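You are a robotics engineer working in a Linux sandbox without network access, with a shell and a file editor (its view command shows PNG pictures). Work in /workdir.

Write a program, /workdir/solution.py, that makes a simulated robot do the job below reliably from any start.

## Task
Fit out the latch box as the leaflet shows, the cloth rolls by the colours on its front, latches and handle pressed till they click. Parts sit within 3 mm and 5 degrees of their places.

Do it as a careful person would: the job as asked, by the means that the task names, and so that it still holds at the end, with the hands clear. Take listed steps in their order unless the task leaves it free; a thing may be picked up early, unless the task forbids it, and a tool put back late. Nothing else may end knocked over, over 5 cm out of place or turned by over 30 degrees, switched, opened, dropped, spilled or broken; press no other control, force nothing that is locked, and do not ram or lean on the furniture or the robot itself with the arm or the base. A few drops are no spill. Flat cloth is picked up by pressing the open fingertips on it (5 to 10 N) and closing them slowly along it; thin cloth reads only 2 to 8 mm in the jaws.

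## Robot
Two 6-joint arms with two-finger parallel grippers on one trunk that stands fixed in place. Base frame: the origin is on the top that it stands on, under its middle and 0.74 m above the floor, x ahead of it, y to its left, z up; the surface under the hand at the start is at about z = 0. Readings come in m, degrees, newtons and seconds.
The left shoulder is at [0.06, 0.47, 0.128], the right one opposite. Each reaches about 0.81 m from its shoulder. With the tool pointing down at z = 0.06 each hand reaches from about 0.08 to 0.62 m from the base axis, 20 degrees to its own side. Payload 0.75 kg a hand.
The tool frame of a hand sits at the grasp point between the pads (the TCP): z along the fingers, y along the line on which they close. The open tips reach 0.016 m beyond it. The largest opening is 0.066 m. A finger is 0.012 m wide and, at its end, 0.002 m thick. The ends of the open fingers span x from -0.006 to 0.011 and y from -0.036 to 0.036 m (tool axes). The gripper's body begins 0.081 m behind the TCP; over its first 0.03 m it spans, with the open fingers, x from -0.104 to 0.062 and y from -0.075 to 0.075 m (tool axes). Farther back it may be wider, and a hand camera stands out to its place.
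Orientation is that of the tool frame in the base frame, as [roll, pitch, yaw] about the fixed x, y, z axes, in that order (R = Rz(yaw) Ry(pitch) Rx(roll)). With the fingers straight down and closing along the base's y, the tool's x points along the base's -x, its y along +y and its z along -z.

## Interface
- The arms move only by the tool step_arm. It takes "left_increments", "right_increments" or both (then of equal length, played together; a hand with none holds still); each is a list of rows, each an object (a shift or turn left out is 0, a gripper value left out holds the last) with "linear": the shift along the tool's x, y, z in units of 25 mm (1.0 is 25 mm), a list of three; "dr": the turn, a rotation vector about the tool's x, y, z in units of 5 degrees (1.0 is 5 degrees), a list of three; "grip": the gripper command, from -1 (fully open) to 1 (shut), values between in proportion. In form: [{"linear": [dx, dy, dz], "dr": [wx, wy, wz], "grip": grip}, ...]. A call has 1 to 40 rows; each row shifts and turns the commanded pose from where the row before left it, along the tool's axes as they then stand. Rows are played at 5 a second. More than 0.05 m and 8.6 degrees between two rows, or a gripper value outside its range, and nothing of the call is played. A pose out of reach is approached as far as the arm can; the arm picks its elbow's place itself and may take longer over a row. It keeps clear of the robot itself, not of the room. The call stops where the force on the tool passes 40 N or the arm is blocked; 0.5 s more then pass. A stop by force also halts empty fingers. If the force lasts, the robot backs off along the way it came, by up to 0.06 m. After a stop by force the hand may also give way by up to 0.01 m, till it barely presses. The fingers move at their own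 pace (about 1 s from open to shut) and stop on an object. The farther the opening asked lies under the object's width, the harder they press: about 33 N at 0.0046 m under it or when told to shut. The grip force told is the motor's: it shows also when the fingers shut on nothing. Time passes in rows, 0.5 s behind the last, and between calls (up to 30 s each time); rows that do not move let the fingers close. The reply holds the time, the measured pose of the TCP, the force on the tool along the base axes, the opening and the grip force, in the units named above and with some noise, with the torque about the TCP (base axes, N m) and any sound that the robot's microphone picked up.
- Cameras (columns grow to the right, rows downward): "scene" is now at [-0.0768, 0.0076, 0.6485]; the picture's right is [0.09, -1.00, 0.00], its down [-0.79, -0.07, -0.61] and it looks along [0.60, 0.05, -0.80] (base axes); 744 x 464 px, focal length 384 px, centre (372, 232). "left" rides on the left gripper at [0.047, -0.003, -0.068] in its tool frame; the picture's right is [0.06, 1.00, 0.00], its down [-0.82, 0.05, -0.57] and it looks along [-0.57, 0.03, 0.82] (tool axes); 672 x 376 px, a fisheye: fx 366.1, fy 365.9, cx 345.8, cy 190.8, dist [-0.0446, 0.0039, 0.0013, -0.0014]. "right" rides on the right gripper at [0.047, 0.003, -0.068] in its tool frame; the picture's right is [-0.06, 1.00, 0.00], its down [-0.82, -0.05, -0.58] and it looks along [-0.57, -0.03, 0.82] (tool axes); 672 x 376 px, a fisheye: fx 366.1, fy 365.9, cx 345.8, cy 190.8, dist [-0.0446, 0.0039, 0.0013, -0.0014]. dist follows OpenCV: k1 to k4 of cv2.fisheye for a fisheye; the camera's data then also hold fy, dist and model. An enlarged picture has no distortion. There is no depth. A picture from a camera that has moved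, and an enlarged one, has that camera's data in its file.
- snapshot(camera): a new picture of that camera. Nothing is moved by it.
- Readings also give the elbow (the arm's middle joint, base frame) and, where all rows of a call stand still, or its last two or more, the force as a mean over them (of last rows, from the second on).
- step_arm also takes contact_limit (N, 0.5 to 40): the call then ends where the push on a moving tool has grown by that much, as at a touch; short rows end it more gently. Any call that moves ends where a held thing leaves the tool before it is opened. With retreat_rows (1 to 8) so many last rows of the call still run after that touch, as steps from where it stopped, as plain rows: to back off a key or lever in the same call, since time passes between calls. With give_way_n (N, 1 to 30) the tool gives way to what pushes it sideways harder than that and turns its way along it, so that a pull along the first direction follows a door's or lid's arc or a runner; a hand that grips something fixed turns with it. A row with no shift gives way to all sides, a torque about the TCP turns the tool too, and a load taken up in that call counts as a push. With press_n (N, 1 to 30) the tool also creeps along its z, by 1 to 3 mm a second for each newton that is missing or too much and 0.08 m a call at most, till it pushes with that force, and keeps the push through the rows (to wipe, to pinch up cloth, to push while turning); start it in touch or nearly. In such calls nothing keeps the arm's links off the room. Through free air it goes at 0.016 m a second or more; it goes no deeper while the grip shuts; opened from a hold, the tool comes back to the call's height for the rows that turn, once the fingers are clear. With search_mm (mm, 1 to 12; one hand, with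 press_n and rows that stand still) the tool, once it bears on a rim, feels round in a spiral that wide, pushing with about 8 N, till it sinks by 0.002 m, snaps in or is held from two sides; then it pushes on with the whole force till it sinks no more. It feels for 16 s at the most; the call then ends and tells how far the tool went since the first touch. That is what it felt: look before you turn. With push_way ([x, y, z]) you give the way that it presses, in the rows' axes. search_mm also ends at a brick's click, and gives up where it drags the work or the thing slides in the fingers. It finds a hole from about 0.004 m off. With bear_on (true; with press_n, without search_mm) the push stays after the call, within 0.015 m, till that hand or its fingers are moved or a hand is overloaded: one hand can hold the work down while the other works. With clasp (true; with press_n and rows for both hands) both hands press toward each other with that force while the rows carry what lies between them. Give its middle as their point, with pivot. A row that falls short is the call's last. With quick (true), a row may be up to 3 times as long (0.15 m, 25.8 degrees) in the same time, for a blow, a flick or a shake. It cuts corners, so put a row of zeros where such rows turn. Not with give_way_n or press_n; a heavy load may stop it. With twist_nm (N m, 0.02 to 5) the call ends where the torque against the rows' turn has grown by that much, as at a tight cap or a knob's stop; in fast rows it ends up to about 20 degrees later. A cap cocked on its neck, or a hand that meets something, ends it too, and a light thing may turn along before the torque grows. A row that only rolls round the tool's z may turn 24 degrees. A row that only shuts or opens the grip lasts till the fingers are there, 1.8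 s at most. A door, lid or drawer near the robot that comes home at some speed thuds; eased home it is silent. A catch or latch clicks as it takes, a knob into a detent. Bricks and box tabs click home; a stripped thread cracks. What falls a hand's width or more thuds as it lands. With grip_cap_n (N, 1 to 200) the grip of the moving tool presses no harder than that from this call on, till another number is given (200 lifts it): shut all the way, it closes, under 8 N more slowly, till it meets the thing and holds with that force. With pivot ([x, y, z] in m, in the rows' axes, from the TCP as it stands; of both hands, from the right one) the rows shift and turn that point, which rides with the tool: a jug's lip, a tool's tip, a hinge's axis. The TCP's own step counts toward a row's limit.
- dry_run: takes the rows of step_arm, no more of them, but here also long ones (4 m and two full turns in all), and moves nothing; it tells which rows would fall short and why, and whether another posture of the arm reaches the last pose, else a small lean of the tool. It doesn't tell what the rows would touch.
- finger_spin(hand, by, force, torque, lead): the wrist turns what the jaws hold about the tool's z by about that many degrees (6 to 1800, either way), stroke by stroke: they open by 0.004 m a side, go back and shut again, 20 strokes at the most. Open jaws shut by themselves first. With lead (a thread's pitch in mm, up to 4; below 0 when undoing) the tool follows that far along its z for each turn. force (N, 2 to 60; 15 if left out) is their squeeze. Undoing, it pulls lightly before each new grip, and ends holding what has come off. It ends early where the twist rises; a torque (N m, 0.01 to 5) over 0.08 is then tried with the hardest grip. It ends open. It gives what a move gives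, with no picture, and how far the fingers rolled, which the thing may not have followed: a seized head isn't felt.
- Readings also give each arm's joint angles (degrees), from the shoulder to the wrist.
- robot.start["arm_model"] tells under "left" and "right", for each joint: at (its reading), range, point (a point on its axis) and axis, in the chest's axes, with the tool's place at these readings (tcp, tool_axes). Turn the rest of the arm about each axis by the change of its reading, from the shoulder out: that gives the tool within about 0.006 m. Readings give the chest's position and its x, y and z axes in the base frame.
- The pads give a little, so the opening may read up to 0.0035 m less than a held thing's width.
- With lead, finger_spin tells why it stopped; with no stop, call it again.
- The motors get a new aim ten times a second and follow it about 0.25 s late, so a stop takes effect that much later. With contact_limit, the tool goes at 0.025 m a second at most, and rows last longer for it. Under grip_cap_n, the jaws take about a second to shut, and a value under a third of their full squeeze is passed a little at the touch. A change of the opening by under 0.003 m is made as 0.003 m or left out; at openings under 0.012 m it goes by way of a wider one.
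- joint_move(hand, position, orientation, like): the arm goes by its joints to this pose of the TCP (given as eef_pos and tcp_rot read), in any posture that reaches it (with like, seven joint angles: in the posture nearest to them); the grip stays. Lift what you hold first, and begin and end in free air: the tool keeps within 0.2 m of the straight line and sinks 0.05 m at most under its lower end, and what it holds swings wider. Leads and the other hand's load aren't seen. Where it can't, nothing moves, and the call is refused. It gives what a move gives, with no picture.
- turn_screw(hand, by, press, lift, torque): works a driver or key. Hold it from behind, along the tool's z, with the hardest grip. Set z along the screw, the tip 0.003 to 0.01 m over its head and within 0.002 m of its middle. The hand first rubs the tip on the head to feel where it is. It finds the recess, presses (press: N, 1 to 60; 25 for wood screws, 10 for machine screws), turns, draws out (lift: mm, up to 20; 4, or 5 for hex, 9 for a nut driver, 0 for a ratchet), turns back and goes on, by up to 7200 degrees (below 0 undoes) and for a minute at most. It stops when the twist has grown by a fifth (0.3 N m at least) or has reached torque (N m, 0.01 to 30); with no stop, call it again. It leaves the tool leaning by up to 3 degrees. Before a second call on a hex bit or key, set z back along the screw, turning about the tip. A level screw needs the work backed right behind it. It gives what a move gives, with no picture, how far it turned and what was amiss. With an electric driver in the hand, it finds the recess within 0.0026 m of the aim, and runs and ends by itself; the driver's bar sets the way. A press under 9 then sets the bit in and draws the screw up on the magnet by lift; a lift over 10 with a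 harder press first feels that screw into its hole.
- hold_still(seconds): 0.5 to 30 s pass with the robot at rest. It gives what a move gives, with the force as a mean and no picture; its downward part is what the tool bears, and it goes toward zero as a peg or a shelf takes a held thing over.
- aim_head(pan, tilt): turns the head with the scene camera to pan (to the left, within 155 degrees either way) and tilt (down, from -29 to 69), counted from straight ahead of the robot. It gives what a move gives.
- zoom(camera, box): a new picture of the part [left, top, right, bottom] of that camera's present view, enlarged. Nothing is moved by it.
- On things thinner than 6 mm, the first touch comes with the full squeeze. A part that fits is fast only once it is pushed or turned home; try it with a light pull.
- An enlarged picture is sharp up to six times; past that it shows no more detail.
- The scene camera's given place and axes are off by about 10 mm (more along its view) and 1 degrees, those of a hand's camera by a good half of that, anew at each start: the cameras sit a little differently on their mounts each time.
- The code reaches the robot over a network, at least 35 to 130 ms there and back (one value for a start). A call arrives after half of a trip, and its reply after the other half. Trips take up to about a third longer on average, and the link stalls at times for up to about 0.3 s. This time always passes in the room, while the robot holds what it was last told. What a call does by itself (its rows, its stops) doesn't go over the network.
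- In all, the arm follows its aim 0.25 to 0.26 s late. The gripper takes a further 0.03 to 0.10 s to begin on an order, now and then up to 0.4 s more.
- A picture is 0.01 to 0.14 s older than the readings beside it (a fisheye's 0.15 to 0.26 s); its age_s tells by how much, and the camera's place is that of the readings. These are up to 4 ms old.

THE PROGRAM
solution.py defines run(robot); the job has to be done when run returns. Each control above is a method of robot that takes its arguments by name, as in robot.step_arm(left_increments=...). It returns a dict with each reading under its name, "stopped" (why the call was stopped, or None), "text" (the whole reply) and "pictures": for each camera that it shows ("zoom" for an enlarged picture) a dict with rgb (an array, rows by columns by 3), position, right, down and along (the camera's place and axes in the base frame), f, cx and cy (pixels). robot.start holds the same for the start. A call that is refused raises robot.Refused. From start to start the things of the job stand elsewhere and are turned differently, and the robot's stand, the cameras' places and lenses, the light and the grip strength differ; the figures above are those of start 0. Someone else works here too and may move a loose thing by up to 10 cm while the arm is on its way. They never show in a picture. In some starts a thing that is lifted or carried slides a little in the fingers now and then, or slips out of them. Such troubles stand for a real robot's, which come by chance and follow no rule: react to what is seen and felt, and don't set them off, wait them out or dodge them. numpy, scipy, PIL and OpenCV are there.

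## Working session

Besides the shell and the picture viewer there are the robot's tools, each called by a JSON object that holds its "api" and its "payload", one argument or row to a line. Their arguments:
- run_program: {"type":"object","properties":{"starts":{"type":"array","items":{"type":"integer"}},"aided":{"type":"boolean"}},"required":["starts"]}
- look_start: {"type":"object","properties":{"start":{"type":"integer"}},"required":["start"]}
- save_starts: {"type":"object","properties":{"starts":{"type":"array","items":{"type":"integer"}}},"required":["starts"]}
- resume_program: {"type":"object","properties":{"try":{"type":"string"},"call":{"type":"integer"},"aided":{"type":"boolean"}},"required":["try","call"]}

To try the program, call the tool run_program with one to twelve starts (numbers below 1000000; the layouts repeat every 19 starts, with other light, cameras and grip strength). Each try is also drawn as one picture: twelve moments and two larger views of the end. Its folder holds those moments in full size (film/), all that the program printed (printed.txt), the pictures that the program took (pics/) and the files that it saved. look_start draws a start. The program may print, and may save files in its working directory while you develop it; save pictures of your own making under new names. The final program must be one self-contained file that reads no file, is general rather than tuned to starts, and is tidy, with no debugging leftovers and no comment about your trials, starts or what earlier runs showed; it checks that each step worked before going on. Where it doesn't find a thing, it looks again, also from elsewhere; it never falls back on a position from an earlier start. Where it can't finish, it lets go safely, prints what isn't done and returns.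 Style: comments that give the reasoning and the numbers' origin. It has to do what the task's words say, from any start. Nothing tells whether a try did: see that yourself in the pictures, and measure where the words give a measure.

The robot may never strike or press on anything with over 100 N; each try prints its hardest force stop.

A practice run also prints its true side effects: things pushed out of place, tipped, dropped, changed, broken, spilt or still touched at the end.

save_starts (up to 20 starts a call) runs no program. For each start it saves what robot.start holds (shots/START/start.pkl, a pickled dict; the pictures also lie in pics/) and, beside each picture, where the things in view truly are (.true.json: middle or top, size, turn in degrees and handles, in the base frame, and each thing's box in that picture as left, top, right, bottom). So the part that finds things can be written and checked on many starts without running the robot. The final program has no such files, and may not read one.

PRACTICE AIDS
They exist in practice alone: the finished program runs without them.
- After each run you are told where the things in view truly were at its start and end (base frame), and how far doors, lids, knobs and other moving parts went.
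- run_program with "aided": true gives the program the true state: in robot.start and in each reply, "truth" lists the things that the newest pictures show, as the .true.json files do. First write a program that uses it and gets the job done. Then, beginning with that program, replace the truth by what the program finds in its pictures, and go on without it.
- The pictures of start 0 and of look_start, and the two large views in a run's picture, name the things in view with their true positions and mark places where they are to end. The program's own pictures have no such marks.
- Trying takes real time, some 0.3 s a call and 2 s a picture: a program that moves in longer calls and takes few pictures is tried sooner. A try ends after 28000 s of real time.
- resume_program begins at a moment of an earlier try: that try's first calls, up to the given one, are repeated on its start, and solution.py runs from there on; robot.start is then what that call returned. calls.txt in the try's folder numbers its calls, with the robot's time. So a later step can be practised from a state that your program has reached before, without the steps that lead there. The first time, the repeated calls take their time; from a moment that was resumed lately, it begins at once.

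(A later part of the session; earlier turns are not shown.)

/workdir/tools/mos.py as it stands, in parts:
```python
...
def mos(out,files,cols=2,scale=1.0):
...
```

```bash
cd /workdir && cat src/7_job.py dev/wrap.py; cat tools/lg.sh; ls tools
```

```text
# -------------------------------------------------------------------------------------- the job

class Job:
    # Where each hand looks at the kit before it works: x, y towards its side, z, heading inwards.
    LOOKOUTS = [(60, 240, 235, 90), (-40, 130, 215, 45), (-30, 310, 200, 15), (110, 330, 190, 60), (0, 200, 230, 70)]
    # Where it looks for parts that the scene camera does not show.
    SEARCHES = [(x, y, 190, heading) for y in (400, 260, 110) for x, heading in ((-40, 0), (100, 20), (60, 100))]
    TOLERANCE = (2.5, 4.0)  # the task's 3 mm and 5 degrees, less the error of a measurement
    PATIENCE = 6            # setbacks in a row

    def __init__(self, robot):
        self.link = Link(robot)
        self.arms = [Arm(self.link, name) for name in ("right", "left")]
        self.scene = Scene(self.link, self.arms)
        self.planner = Planner(self.scene)
        self.steps = leaflet_steps()

    # ---- getting about and looking

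    def prepare(self):
        for arm in self.arms:
            arm.go_to_park()
        for arm in self.arms:
            arm.find_mount()
        self.scene.find_kit()
        self.scene.take_stock()
        for arm in self.arms[::-1]:
            self.calibrate(arm)
            self.park(arm)
        self.search()

    @staticmethod
    def lookout(arm, x, y, z, heading):
        side = np.sign(arm.shoulder[1])
        return at(x, side * y, z, yaw=-side * heading) @ DOWN

    def calibrate(self, arm):
        """Learns the arm's errors from high up, where some centimetres of them do no harm."""
        good = 0
        for pose in (self.lookout(arm, *lookout) for lookout in self.LOOKOUTS):
            if good < 4 and arm.effort(pose) < np.inf:
                arm.follow(arm.sweep(arm.pose, pose))
                good += self.scene.look(arm, self.scene.pictures(arm))
        if good < 3:
            raise Stuck(f"the {arm.name} hand's camera does not recognise the kit")

    def travel(self, arm, goal):
        for other in self.arms:
            if other is not arm:
                self.park(other)
        arm.follow(self.planner.route(arm, goal))

    def park(self, arm):
        if apart(arm.pose, arm.base @ arm.parked())[0] > 60:
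            arm.follow(self.planner.route(arm, arm.base @ arm.parked()))

    def search(self):
        """Looks for lost parts with the hands' cameras."""
        for arm, lookout in itertools.product(self.arms, self.SEARCHES):
            lost = [part for part in self.scene.loose() if part.pose is None]
            pose = self.lookout(arm, *lookout)
            if lost and arm.effort(pose) < 5:
                self.travel(arm, pose)
                views = self.scene.pictures(arm)
                self.scene.look(arm, views)
                self.scene.survey(views, lost)

    def recover(self):
        """Takes the hands away and finds the loose parts anew."""
        views = []
        for arm in self.arms:
            if apart(arm.pose, arm.base @ arm.parked())[0] > 60:
                views = self.scene.pictures(arm)
                if not self.scene.look(arm, views):
                    views = []
                self.park(arm)
        self.scene.survey([self.scene.close_up(tile) for tile in Scene.TILES] + views, self.scene.loose())
        self.search()

    def around(self, part, pose, margin):
        """Points that frame a close-up of a part at a pose."""
        points = carry(pose, part.shape.skin)
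        return np.r_[points - margin, points + margin]

    def see_resting(self, arm, part, points=None):
        part.doubt = part.resting(1.5, 1.5)
        self.scene.look(arm, self.scene.pictures(arm, points), [part])
        if part.match < 0.42:
            raise Setback(f"the {part.kind.name} is not where it was")

    def see_held(self, arm):
        """Finds the part in the fingers: where it was, or where a slide explains the pictures better."""
        part = arm.load
        if not arm.holds():
            raise Setback(f"the {part.kind.name} has slipped out of the fingers")
        part.pose = arm.pose @ arm.grip
        views = self.scene.pictures(arm, self.around(part, part.pose, 30))
        part.doubt = arm.grip_doubt((0.6, 0.3, 0.6), (0.5, 0.6, 0.5))
        lids = [other for other in self.scene.parts if other.kind is LID and other.fitted]
        for lid in lids:
            lid.doubt = lid.resting(0.3, 0.1)
        self.scene.look(arm, views, [part, *lids])
        for shift, degrees in ((3, 3), (8, 15)):
            slid = Body(part.shape, part.pose, arm.grip_doubt((shift, 0.4, shift), (1, degrees, 1)))
            Fit(views, [slid, self.scene.surroundings(part)])
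            if slid.match > part.match + 0.06 and slid.seen > 0.7 * part.seen:
                part.pose, part.match = slid.pose, slid.match
            if part.match > 0.6:
                break
        if part.match < 0.4:
            raise Setback(f"the {part.kind.name} is not seen in the fingers")
        arm.grip = inverse(arm.pose) @ part.pose

    # ---- handling a part

    def grasp(self, part, transfer):
        hold, arm, part.pose = transfer.hold, transfer.hold.arm, transfer.source
        arm.set_opening(hold.opening)
        self.travel(arm, part.pose @ hold.pose @ at(z=-APPROACH))
        self.see_resting(arm, part, self.around(part, part.pose, 70))
        if self.scene.changed and not self.setbacks:
            raise Setback("a part near the hand has been moved")
        arm.settle(part.pose @ hold.pose @ at(z=-22), PAD[:3, 3], 1.2)
        arm.glide(part.pose @ hold.pose)
        try:
            self.see_resting(arm, part)
            arm.settle(part.pose @ hold.pose, PAD[:3, 3], 0.8)
            arm.set_opening(0)
            arm.load, arm.width, arm.grip = part, hold.width, inverse(arm.pose) @ part.pose
            arm.grip[1, 3] = inverse(hold.pose)[1, 3]  # the fingers centre it
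            if not arm.holds():
                raise Setback(f"the fingers missed the {part.kind.name}")
        except Setback:
            self.let_go(arm, hold.opening)
            raise

    def let_go(self, arm, opening):
        arm.load = None
        arm.set_opening(opening)
        arm.glide(arm.pose @ at(z=-APPROACH))

    def put(self, arm, target):
        """Sets the held part down at the target, sighting it over its guides first."""
        part, kind, depth = arm.load, arm.load.kind, guide_depth(arm.load.kind, target)

        def over(height):
            return at(z=height) @ target @ inverse(arm.grip)

        def height():
            return (arm.pose @ arm.grip)[2, 3] - target[2, 3]

        def settle(height, within):
            arm.settle(over(height), arm.grip[:3, 3], within)

        if np.greater(apart(arm.pose @ arm.grip, target), (5, 8)).any():
            self.travel(arm, over(depth + 14))
            self.see_held(arm)
            skin = carry(over(0), arm.gripper(arm.opening + 4).skin)
            if arm.effort(over(0)) == np.inf or clearance(skin, self.scene.obstacles(arm, but=part)) < -0.5:
                raise Setback(f"the {kind.name} has slid too far in the fingers")
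            if depth:
                settle(depth + 5, kind.play)
                self.see_held(arm)
                settle(depth + 3, 0.6 * kind.play)
                arm.nudge(arm.grip[:3, 3], over(depth - 6)[:3, 3] - arm.pose[:3, 3], free=False)
        while (before := height()) > 6:
            arm.glide(over(max(before - 18, 3)), step=4, free=False)
            if height() > max(before - 1.5, 6):
                arm.glide(at(z=6) @ arm.pose, free=False)
                raise Setback(f"the {kind.name} does not go in")
        if depth and not kind.snaps:
            # Just over the floor of its place it is free to be centred.
            self.see_held(arm)
            settle(3, 0.6)
        arm.nudge(arm.grip[:3, 3], over(0)[:3, 3] - arm.pose[:3, 3], free=False, force=3)
        self.see_held(arm)
        if np.greater(kind.apart(part.pose, target), np.add(self.TOLERANCE, kind.snaps)).any():
            raise Setback(f"the {kind.name} does not sit right")

    def press(self, arm):
        """Pushes the held part home, harder each time. Push fits take up to 24 N."""
        clicks = self.link.clicks
        for force in (10, 14, 18, 22, 26, 30):
            arm.drive([arm.angles] * 3, free=False, force=force)
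            if self.link.clicks > clicks:
                return True
        return False

    def move(self, part, transfer):
        """Carries out a transfer. A part that will not go in is tried again, then put aside."""
        arm = transfer.hold.arm
        self.grasp(part, transfer)
        if np.greater(apart(transfer.source, transfer.target), (5, 8)).any():
            arm.glide(at(z=rise(part.kind, part.pose)) @ arm.pose)
        for _ in range(3):
            try:
                return self.put(arm, transfer.target)
            except Setback as setback:
                if not arm.holds():
                    raise
                print(f"Trying again: {setback}.")
                arm.glide(at(z=7) @ arm.pose, free=False)
        raise Setback(f"the {part.kind.name} could not be put in")

    def target(self, place):
        """The handle goes by the lid, and a latch by the lid's and the box's slots together."""
        pose = self.scene.box.pose @ place.pose
        for lid in (part for part in self.scene.parts if part.kind is LID and part.fitted):
            by_lid = min((lid.pose @ twin @ at(z=-LID_Z) @ place.pose for twin in LID.twins()),
                         key=lambda other: apart(other, pose)[1])
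            pose = twisted(pose, twist(pose, by_lid) * [1, 1, 0, 0, 0, 1] * (0.6 if place.kind is LATCH else 1))
        return pose

    def advance(self, places):
        """Brings one part to, or nearer to, the first of these places for which there is a way."""
        for place in places:
            target = self.target(place)
            parts = [part for part in self.scene.loose()
                     if (part.kind, part.paint) == (place.kind, place.paint) and part.pose is not None]
            for part in sorted(parts, key=lambda part: apart(part.pose, target)[0]):
                if transfer := self.planner.plan(part, target):
                    return self.fit(place, part, transfer)
        raise Setback(f"no part for {places[0].name} is found or within reach")

    def fit(self, place, part, transfer):
        arm, kind = transfer.hold.arm, part.kind
        regrip = np.less(apart(transfer.source, transfer.target), (5, 8)).all()
        self.move(part, transfer)
        home = kind.apart(transfer.target, self.target(place))[0] < 5
        if home and kind.snaps:
            # A leaning or stretched arm pushes badly; then the part is taken again with a better hold.
            home = (regrip or arm.effort(arm.pose) < 1.8) and self.press(arm)
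            self.see_held(arm)
        self.let_go(arm, transfer.hold.opening)
        self.see_resting(arm, part, self.around(part, part.pose, 30))
        if home and np.less(kind.apart(part.pose, self.scene.box.pose @ place.pose), self.TOLERANCE).all():
            place.part, part.fitted, self.setbacks = part, True, 0

    def open_places(self):
        return [[place for place in step if place.part is None] for step in self.steps]

    def work(self):
        self.setbacks = 0
        while places := next(filter(None, self.open_places()), None):
            try:
                self.advance(places)
            except Setback as setback:
                print(f"Setback: {setback}.")
                self.setbacks += 1
                if self.setbacks > self.PATIENCE:
                    raise Stuck(str(setback)) from setback
                for arm in self.arms:
                    if arm.load and arm.holds():
                        raise Stuck("a part is left in the hand")
                    if arm.load:
                        arm.load.pose, arm.load = None, None
                self.recover()
        for arm in self.arms:
            self.park(arm)


def run(robot):
    job = Job(robot)
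    job.prepare()
    job.work()
"""development wrapper: logs and overlays"""
import os,sys,time,pickle,traceback
os.environ['OPENBLAS_NUM_THREADS']='1'
import numpy as np, cv2, glob, types
cv2.setNumThreads(1)
np.set_printoptions(precision=2,suppress=True,linewidth=200)
def load():
    src=''.join(open(f).read() for f in sorted(glob.glob('/workdir/src/[0-9]_*.py')))
    m=types.ModuleType('sol'); sys.modules['sol']=m; m.__src__=src
    fn='/tmp/sol_%d.py'%os.getpid(); open(fn,'w').write(src)
    exec(compile(src,fn,'exec'),m.__dict__); return m
S=load(); LOG=None; N=[0]; STATE={'clock':0,'save':True,'truth':None}
def log(*a):
    global LOG
    if LOG is None: LOG=open('log.txt','w')
    print('%6.1f %5.1f'%(STATE['clock'],time.process_time()),*a,file=LOG,flush=True)
def pp(P):
    if P is None: return 'None'
    e=S.Rotation.from_matrix(P[:3,:3]).as_euler('xyz',degrees=True)
    return '(%.1f %.1f %.1f | %.1f %.1f %.1f)'%(*P[:3,3],*e)
def tw(x): return '[%.2f %.2f %.2f | %.2f %.2f %.2f]'%(*x[:3],*np.degrees(x[3:]))
def overlay(fit,k=1.5):
    ims=[]
    for v in fit.views:
        im=cv2.resize(np.clip(v.image[...,::-1],0,255).astype(np.uint8),None,fx=k,fy=k,interpolation=cv2.INTER_CUBIC)
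        for view,body,P,D,w in fit.marks:
            if view is not v: continue
            c=(0,0,255) if isinstance(body,S.Part) else (0,255,0) if body.doubt is None else (255,80,0)
            for u in (v.project(S.carry(body.pose,P))+.5)*k-.5: cv2.circle(im,(int(round(u[0]*4)),int(round(u[1]*4))),4,c,-1,cv2.LINE_AA,2)
        ims.append(im)
    w=max(i.shape[1] for i in ims)
    return np.vstack([np.pad(i,((0,0),(0,w-i.shape[1]),(0,0))) for i in ims])
def name(b):
    for k in (S.LONG,S.SHORT,S.ROLL,S.LID,S.LATCH,S.HANDLE):
        if b.shape is k.shape: return k.name.split()[-1 if k is S.ROLL else 0]
    return b.kind.name if isinstance(b,S.Part) else 'board' if b.shape is S.BOARD else 'box' if b.shape is S.BOX else 'hand' if len(b.shape.planes) else 'cam' if not len(b.shape.edges) else 'fing'
def things(r):
    T=r.get('truth')
    return T.get('things') if isinstance(T,dict) else T
def truth(sc,views,p):
    T=getattr(views[-1],'truth',None) or getattr(views[0],'truth',None)
    if not T: return ''
    for t in T:
        if 'latch box' in t.get('name',''): STATE['boxtrue']=np.array(t['centre'])*1000
    key=p.kind.name.split()[-1] if p.kind in (S.ROLL,S.LID,S.HANDLE) else p.kind.name
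    T=[t for t in T if key in t.get('name','') and 'box' not in t['name'] and 'centre' in t]
    if not T: return ''
    if 'origin' not in STATE: return ''
    mid=S.carry(p.pose,p.shape.corners.reshape(-1,3).max(0)*[0,0,.5])+STATE['origin']
    t=min(T,key=lambda t:np.linalg.norm(np.array(t['centre'])*1000-mid))
    return 'ERR %s'%(mid-np.array(t['centre'])*1000).round(1)
def patch():
    c0=S.Link.call
    def call(self,control,**a):
        r=c0(self,control,**a); STATE['truth']=things(r); return r
    S.Link.call=call
    p0=S.Planner.plan
    def plan(self,part,target):
        t=time.process_time(); T=p0(self,part,target)
        log('=====',part.kind.name,pp(part.pose),'->',pp(target),'%.1fs'%(time.process_time()-t),T and (T.hold.arm.name,'cost %.1f'%T.cost,'via',pp(T.target),'tilt %.0f %.0f'%(S.tilt(T.source@T.hold.pose),S.tilt(T.target@T.hold.pose)),'bend %.0f %.0f'%tuple(np.degrees(T.hold.arm.angles_for(P@T.hold.pose)[2]) for P in (T.source,T.target))))
        return T
    S.Planner.plan=plan
    def pr(*a): log('PRINT',*a); print('%.0f'%STATE['clock'],*a)
    S.print=pr
    f0=S.Fit.__init__
    def init(self,views,bodies):
        before=[b.pose for b in bodies]; t=time.process_time(); f0(self,views,bodies)
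        caller=sys._getframe(1).f_code.co_name
        if caller=='measure' and not STATE.get('all'): return
        if caller=='see_held': log('     slid?',f'{bodies[0].seen}/{bodies[0].match:.2f}',tw(S.twist(before[0],bodies[0].pose))); return
        N[0]+=1
        log(f'fit {N[0]:03d} {caller} {time.process_time()-t:.1f}s',' '.join(f'{name(b)}'+(f' {b.seen}/{b.match:.2f}' if b.seen else '')+(tw(S.twist(p,b.pose)) if b.doubt is not None else '') for b,p in zip(bodies,before) if b.doubt is not None or b.seen and (name(b)=='board' or b.match<0.6)))
        if STATE['save']: cv2.imwrite(f'f{N[0]:03d}.jpg',overlay(self),[1,88])
    S.Fit.__init__=init
    m0=S.Link.move
    def move(self,control,**a):
        r=m0(self,control,**a); STATE['clock']=r['clock']; STATE['n']=STATE.get('n',0)+1
        known=('clock','left_','right_','chest','head pan','truth','The joints allow','From here')
        extra=[l for l in r['text'].split('\n') if l.strip() and not l.startswith(known) and 'joints allow' not in l]
        if extra or r['stopped']: log('   <<',control,r['stopped'],extra)
        return r
    S.Link.move=move
    v0=S.View.__init__
    def vinit(self,pic):
        v0(self,pic); self.pic=pic; self.truth=STATE['truth']
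    S.View.__init__=vinit
    a0=S.Arm.drive
    r0=S.Arm.rows_to; REC=STATE.setdefault('rec',[])
    def rows_to(self,commands):
        STATE['cmds']=np.array([self.unchain(c) for c in commands]); return r0(self,commands)
    S.Arm.rows_to=rows_to
    def drive(self,path,*a,**k):
        start=self.angles; c0=self.unchain(self.command); t0=STATE['clock']; fv=self.friction.values.copy()
        try: return a0(self,path,*a,**k)
        finally:
            REC.append(dict(arm=self.name,start=start,c0=c0,path=np.array(path),cmds=STATE['cmds'],end=self.angles,load=self.load.kind.name if self.load else None,args=(a,k),t0=t0,t1=STATE['clock'],fv=fv,lev=self.levers(self.angles),by=sys._getframe(2).f_code.co_name+'/'+sys._getframe(3).f_code.co_name,F=self.link.readings[self.name+'_force'],M=self.link.readings[self.name+'_moment'],J=self.motion(self.angles)))
            pass
            rd=self.link.readings; G=self.pose_of(path[-1]); f=sys._getframe(1); names=[]
            while f and len(names)<3:
                if f.f_code.co_name!='follow': names.append(f.f_code.co_name)
                f=f.f_back
            log('  '+'/'.join(names[::-1]),f'{self.name[0]} n={len(path)} to',pp(G),'off',tw(S.twist(G,self.pose)),'F',np.array(rd[self.name+'_force']).round(),'op %.1f'%self.opening,('load '+pp(self.pose@self.grip)) if self.load else '')
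    S.Arm.drive=drive
    l0=S.Scene.look
    def look(self,arm,views,parts=()):
        r=l0(self,arm,views,parts)
        log('     look',r,'CHANGED'*self.changed,'op %.1f'%arm.opening,*[p.kind.name+' '+pp(p.pose) for p in parts],*[truth(self,views,p) for p in parts[:1]])
        return r
    S.Scene.look=look
    s0=S.Scene.survey
    def survey(self,views,*a,**k):
        s0(self,views,*a,**k); log('survey')
        for p in self.parts:
            if not p.fitted: log('    ',p.kind.name,p.paint,pp(p.pose),p.seen,'%.2f'%p.match)
        f=types.SimpleNamespace(views=views,bodies=[p for p in self.parts if p.pose is not None]); S.Fit.sample(f); N[0]+=1
        log('survey picture',N[0]); cv2.imwrite(f'f{N[0]:03d}.jpg',overlay(f,1),[1,88])
    S.Scene.survey=survey

def full(robot,steps=None):
    patch(); job=S.Job(robot)
    T=things(robot.start)
    if T:
        t=[t for t in T if 'long' in t['name']]
        if t: STATE['origin']=np.array([241,round((t[0]['centre'][1]*1000+311)/50)*50-6,0])
    if steps: job.steps=[job.steps[k] for k in steps]
    try:
        job.prepare(); job.work(); print('DONE')
    except Exception: log(traceback.format_exc()); print(traceback.format_exc()[-700:])
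    pickle.dump(STATE['rec'],open('rec.pkl','wb'))
#!/bin/bash
# short view of a log: run [from-clock] [to-clock] [pattern]
awk -v a=${2:-0} -v b=${3:-99999} '$1+0>=a && $1+0<=b && $1 ~ /^[0-9.]+$/' runs/$1/log.txt | grep -E "${4:-.}" | sed -E 's/^ *([0-9.]+) +[0-9.]+ +/\1 /; s/box\[0.00 0.00 0.00 \| 0.00 0.00 0.00\] //; s/(box [0-9]+\/[0-9.]+)\[[^]]*\]/\1/; s/-0\.0 /0 /g; s/ op [0-9.]+//' | cut -c1-${W:-200}
lg.sh
mos.py
```

View /workdir/start0/pics/000_scene.png

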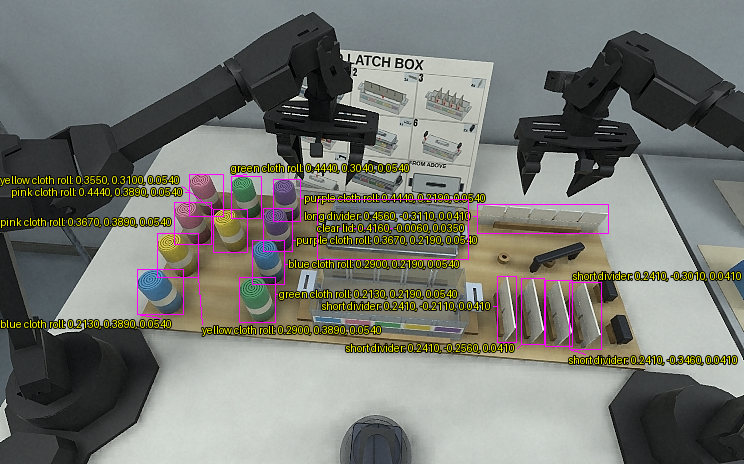

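```bash
cd /workdir && ls runs shots pics | head -120; cat dev/off.py; cat /tmp/t5.py; cat tools/mos.py; sed -i "s/'CHANGED'\*self.changed/'CHANGED'*bool(self.changed)/" dev/wrap.py
```

```text
pics:

runs:
002_start1
003_start0
004_start0
005_start0
005_start10
005_start12
005_start5
006_start0
006_start10
006_start14
006_start4
007_start0
008_start10
008_start14
008_start4
008_start7
009_start0
009_start10
010_start0
010_start3
011_start3
012_start0
012_start10
013_start1
013_start10
013_start11
013_start3
014_start0
014_start5
015_start2
016_start0
016_start4
016_start5
016_start7

shots:
0
1
10
11
12
13
14
15
16
17
18
2
3
4
5
6
7
8
9
"""offline replay of the first look"""
import sys; sys.path[:0]=['/workdir/dev','/workdir/tools']
from wrap import *
from mos import mos
class Fake:
    def __init__(s,run):
        s.v,am=pickle.load(open(f'/workdir/runs/{run}/views.pkl','rb')); s.v=[v for v in s.v]; s.readings=dict(s.v[-1][3],arm_model=am); s.z=[v for v in s.v if v[0]=='zoom']; s.k=0
    def move(s,*a,**k): return s.readings
    def snapshot(s,c): return S.View([v for v in s.v if v[0]==c][-1][2])
    def zoom(s,b): s.k+=1; return S.View(s.z[(s.k-1)%len(s.z)][2])
def setup(run):
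    L=Fake(run); arms=[S.Arm(L,h) for h in('right','left')]; sc=S.Scene(L,arms); sc.find_kit()
    views=[sc.close_up(t) for t in sc.TILES]; sc.refine_kit(views); sc.read_front(views[1]); return sc,views
PAL=np.array([(128,0,128),(0,220,220),(0,160,0),(180,130,255),(255,120,0),(60,100,140),(255,255,255),(0,0,0),(128,128,128)],np.uint8)
import sys; sys.path.insert(0,'/workdir/dev')
from off import *
at=S.at
for run in sys.argv[1].split(','):
    L=Fake(run); arms=[S.Arm(L,h) for h in('right','left')]; sc=S.Scene(L,arms); sc.find_kit(); sc.take_stock(); pl=S.Planner(sc)
    for a in arms: a.mount=S.frame(np.array([[0,-.82,-.57],[1,0,0],[0,-.57,.82]]),(47,0,-68))
    print(run,[p.kind.name for p in sc.parts if p.pose is None])
    for pc in sum(S.leaflet_steps(),[]):
        ps=[p for p in sc.loose() if (p.kind,p.paint)==(pc.kind,pc.paint) and p.pose is not None]
        if not ps: continue
        p=min(ps,key=lambda p:S.apart(p.pose,pc.pose)[0])
        for k in range(3):
            t=time.time(); T=pl.plan(p,pc.pose)
            if T is None: print('  ',p.kind.name,'NONE',pp(pc.pose)); break
            if T.cost>3 or k or S.apart(T.target,pc.pose)[0]>99: print('  ',p.kind.name,T.hold.arm.name,'cost %.1f'%T.cost,pp(T.target),'tilt %.0f %.0f'%(S.tilt(T.source@T.hold.pose),S.tilt(T.target@T.hold.pose)),*[np.degrees(T.hold.arm.angles_for(P@T.hold.pose)).round() for P in (T.source,T.target)],'%.1fs'%(time.time()-t))
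            p.pose=T.target
            if p.kind.apart(p.pose,pc.pose)[0]<1: break
        p.pose=pc.pose; p.fitted=True
import sys,cv2,numpy as np
def mos(out,files,cols=2,scale=1.0):
    ims=[cv2.imread(f) if isinstance(f,str) else f for f in files]
    h=max(i.shape[0] for i in ims); w=max(i.shape[1] for i in ims)
    P=[]
    for i in ims:
        c=np.zeros((h,w,3),np.uint8); c[:i.shape[0],:i.shape[1]]=i; P.append(c)
    while len(P)%cols: P.append(np.zeros((h,w,3),np.uint8))
    m=np.vstack([np.hstack(P[i:i+cols]) for i in range(0,len(P),cols)])
    if scale!=1: m=cv2.resize(m,None,fx=scale,fy=scale,interpolation=cv2.INTER_AREA if scale<1 else cv2.INTER_CUBIC)
    cv2.imwrite(out,m)
if __name__=='__main__':
    mos(sys.argv[1],sys.argv[4:],int(sys.argv[2]),float(sys.argv[3]))
```

```bash
cd /workdir && tools/lg.sh 016_start0 0 9999 "=====|PRINT|heard" | tail -8; W=260 tools/lg.sh 016_start0 0 9999 | tail -32; tail -22 runs/016_start0/log.txt | grep -v "^ *[0-9]" | tail -12
```

```text
69.2 ===== lid (175.0 0.2 9.9 | 0 0.0 0.0) -> (-0.3 0.0 74.0 | 0.0 0.0 -0.0) 0.3s ('right', 'cost 1.7', 'via', '(-0.3 0.0 74.0 | 0.0 0.0 -0.0)', 'tilt 24 24', 'bend 54 80')
127.9 ===== latch (-20.2 -400.0 10.0 | 0 0 -0.0) -> (-0.5 -142.8 68.0 | 0.0 0.0 -0.0) 0.2s ('right', 'cost 0.9', 'via', '(-0.5 -142.8 68.0 | 0.0 0.0 -0.0)', 'tilt 12 12', 'bend 141 102')
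181.1 << step_arm None ['heard: snap']
185.3 ===== latch (59.7 -400.0 10.0 | 0 0 -0.0) -> (-1.1 142.8 68.0 | 0.0 0.0 0.0) 7.3s ('right', 'cost 6.7', 'via', '(-145.0 -179.5 8.0 | -90.0 0.0 0.0)', 'tilt 55 35', 'bend 127 85')
228.0 ===== latch (-143.2 -178.8 8.0 | -90.4 0.2 0.2) -> (-1.1 142.9 68.0 | 0.0 0.0 0.1) 4.4s ('left', 'cost 6.9', 'via', '(-1.1 142.9 68.0 | 0.0 0.0 0.1)', 'tilt 35 55', 'bend 65 131')
234.1 PRINT Setback: no clear way was found for the hand.
181.1 fit 029 look 0.2s cam[0.27 0.22 -0.04 | -0.02 -0.09 -0.01] box 1505/0.60 board 551/0.62 long 5/0.00 roll 4/0.25 handle 2/0.50 latch 145/0.93[0.37 0.33 -0.06 | 0.08 -0.15 -0.07] lid 1212/0.63[-0.13 -0.50 0.01 | 0.08 0.17 -0.07]
181.1 look True  latch (-0.5 -143.9 69.2 | -1.2 0.0 -0.0) lid (-1.4 -0.1 73.4 | 0.1 1.4 0.1) 
181.1 slid? 144/0.81 [0.44 -0.50 -1.26 | -3.02 -0.02 -0.01]
185.3 fit/let_go/glide r n=6 to (-0.7 -150.6 150.6 | -179.8 10.1 -90.1) off [1.31 -0.42 0.65 | -0.14 0.03 -0.15] F [ 0. -0. -2.] 
185.3 fit 030 look 0.5s cam[0.05 -0.15 0.23 | -0.01 0.04 0.05] box 1598/0.55 board 713/0.67 roll 25/0.52 roll 3/0.33 roll 35/0.51 latch 143/1.00[0.01 -0.10 -0.05 | 0.15 -0.01 -0.18]
185.3 look True  latch (-0.5 -144.0 69.1 | -1.0 0.0 -0.2) 
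185.3 ===== latch (59.7 -400.0 10.0 | 0 0 -0.0) -> (-1.1 142.8 68.0 | 0.0 0.0 0.0) 7.3s ('right', 'cost 6.7', 'via', '(-145.0 -179.5 8.0 | -90.0 0.0 0.0)', 'tilt 55 35', 'bend 127 85')
200.4 move/grasp/travel r n=24 to (59.5 -441.7 71.0 | -179.9 55.0 -90.0) off [0.87 1.51 -0.79 | 0.09 0.26 0.36] F [ 3. -2. -2.] 
200.4 fit 031 look 0.5s cam[0.87 0.44 -1.19 | -0.43 0.18 0.14] box 240/0.49 board 1282/0.93 roll 4/0.25 roll 11/0.36 roll 3/0.33 latch 117/0.93[0.14 -0.05 -0.11 | -0.00 0.02 -0.08]
200.4 look True  latch (59.9 -400.0 9.9 | 0 0.0 -0.1) 
202.9 grasp/settle/glide r n=2 to (59.8 -427.1 61.1 | -180.0 55.0 -90.1) off [0.52 0.33 0.56 | -0.19 -0.08 0.08] F [0. 0. 1.] 
204.8 move/grasp/glide r n=3 to (59.8 -409.1 48.5 | -180.0 55.0 -90.1) off [0.14 0.22 0.49 | 0.10 -0.04 0.23] F [-2. -1.  1.] 
204.8 fit 032 look 0.3s cam[0.52 0.19 -0.48 | -0.07 0.08 0.10] box 169/0.38 board 384/0.79 short 22/0.45 short 24/0.29 roll 16/0.56 roll 11/0.55 handle 71/0.38 latch 70/0.93[0.06 0.27 -0.02 | 0.00 -0.00 -0.07]
204.8 look True  latch (59.9 -399.8 9.9 | 0 0.0 -0.2) 
209.1 fit/move/glide r n=4 to (60.6 -408.5 76.8 | 179.7 55.1 -90.2) off [-0.81 0.83 -2.38 | 0.18 0.63 -0.10] F [ 3. -4. -5.] load (59.2 -398.9 35.7 | 0.2 0.6 -0.3)
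219.3 move/put/travel r n=37 to (-145.4 -141.1 31.2 | 179.9 -34.8 -90.2) off [2.07 0.57 0.75 | 0.05 -0.23 -0.39] F [ 1.  6. -2.] load (-143.8 -179.2 23.2 | -89.8 -0.3 -0.5)
219.3 fit 033 look 0.3s cam[0.26 0.90 1.14 | -0.06 -0.25 -0.16] board 145/0.83 latch 205/0.63[0.18 0.78 1.16 | 0.25 -0.31 -0.33] lid[0.00 0.00 0.00 | 0.00 0.00 0.00]
219.3 look True  latch (-143.6 -178.4 24.3 | -89.6 -0.6 -0.8) lid (-1.4 -0.1 73.4 | 0.1 1.4 0.1) 
219.3 slid? 197/0.68 [0.16 -0.91 -5.41 | 1.40 0.04 0.62]
222.1 move/put/glide r n=4 to (-145.0 -140.7 19.3 | 179.6 -35.2 -89.8) off [1.78 -0.23 0.74 | 0.00 0.09 0.02] F [-0.  2.  0.] load (-143.2 -179.8 11.6 | -90.0 0.1 0.0)
224.1 move/put/nudge r n=4 to (-145.2 -140.6 16.0 | 179.4 -35.7 -89.3) off [2.20 0.13 -0.25 | -0.08 -0.01 -0.25] F [ 1.  9. -3.] load (-143.0 -179.5 7.7 | -90.6 0.2 0.2)
224.1 fit 034 look 0.1s cam[0.15 -0.02 0.53 | 0.02 0.00 0.06] board 120/0.94 short 4/0.50 latch 209/0.69[0.21 -0.05 0.44 | 0.25 -0.01 0.04] lid[0.00 0.00 0.00 | 0.00 0.00 0.00]
224.1 look True  latch (-142.8 -179.5 8.2 | -90.3 0.2 0.2) lid (-1.4 -0.1 73.4 | 0.1 1.4 0.1) 
224.1 slid? 198/0.57 [0.39 -0.53 -4.57 | 2.19 -0.07 0.88]
228.0 fit/let_go/glide r n=5 to (-142.7 -117.2 48.5 | 179.4 -35.8 -89.4) off [1.71 0.16 1.55 | 0.24 0.07 0.03] F [-1. -6. -1.] 
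228.0 fit 035 look 0.3s cam[-0.34 -0.02 0.89 | -0.01 0.07 0.04] box 24/0.83 board 168/0.82 latch 208/0.69[-0.42 0.68 -0.11 | -0.05 0.01 0.01]
228.0 look True  latch (-143.2 -178.8 8.0 | -90.4 0.2 0.2) 
228.0 ===== latch (-143.2 -178.8 8.0 | -90.4 0.2 0.2) -> (-1.1 142.9 68.0 | 0.0 0.0 0.1) 4.4s ('left', 'cost 6.9', 'via', '(-1.1 142.9 68.0 | 0.0 0.0 0.1)', 'tilt 35 55', 'bend 65 131')
234.1 PRINT Setback: no clear way was found for the hand.
234.1 fit 036 look 0.1s cam[0.03 0.02 0.14 | 0.03 0.04 0.02] box 24/0.87 board 169/0.83
234.1 look True 
234.1 Traceback (most recent call last):
    self.recover()
    ~~~~~~~~~~~~^^
  File "/tmp/sol_3539.py", line 1548, in recover
    self.park(arm)
    ~~~~~~~~~^^^^^
  File "/tmp/sol_3539.py", line 1527, in park
    arm.follow(self.planner.route(arm, arm.base @ arm.parked()))
               ~~~~~~~~~~~~~~~~~~^^^^^^^^^^^^^^^^^^^^^^^^^^^^^^
  File "/tmp/sol_3539.py", line 1469, in route
    raise Setback("no clear way was found for the hand")
sol.Setback: no clear way was found for the hand
```

```bash
cd /workdir && python -c "
import cv2,sys
sys.path.insert(0,'tools')
from mos import mos
a=cv2.imread('runs/016_start0/f033.jpg'); b=cv2.imread('runs/016_start0/f035.jpg'); print(a.shape,b.shape)
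mos('/tmp/m.jpg',[a,b],2,0.8)"; ls runs/016_start0 | head -80 | tr '\n' ' '; ls runs/016_start0/pics | tail -5
```

```text
(1260, 1116, 3) (1260, 1116, 3)
calls.txt f001.jpg f002.jpg f003.jpg f004.jpg f005.jpg f006.jpg f007.jpg f008.jpg f009.jpg f010.jpg f011.jpg f012.jpg f013.jpg f014.jpg f015.jpg f016.jpg f017.jpg f018.jpg f019.jpg f020.jpg f021.jpg f022.jpg f023.jpg f024.jpg f025.jpg f026.jpg f027.jpg f028.jpg f029.jpg f030.jpg f031.jpg f032.jpg f033.jpg f034.jpg f035.jpg f036.jpg film film.png log.txt pics printed.txt rec.pkl solution.py 156_right.png
157_zoom.json
157_zoom.png
160_right.json
160_right.png
```

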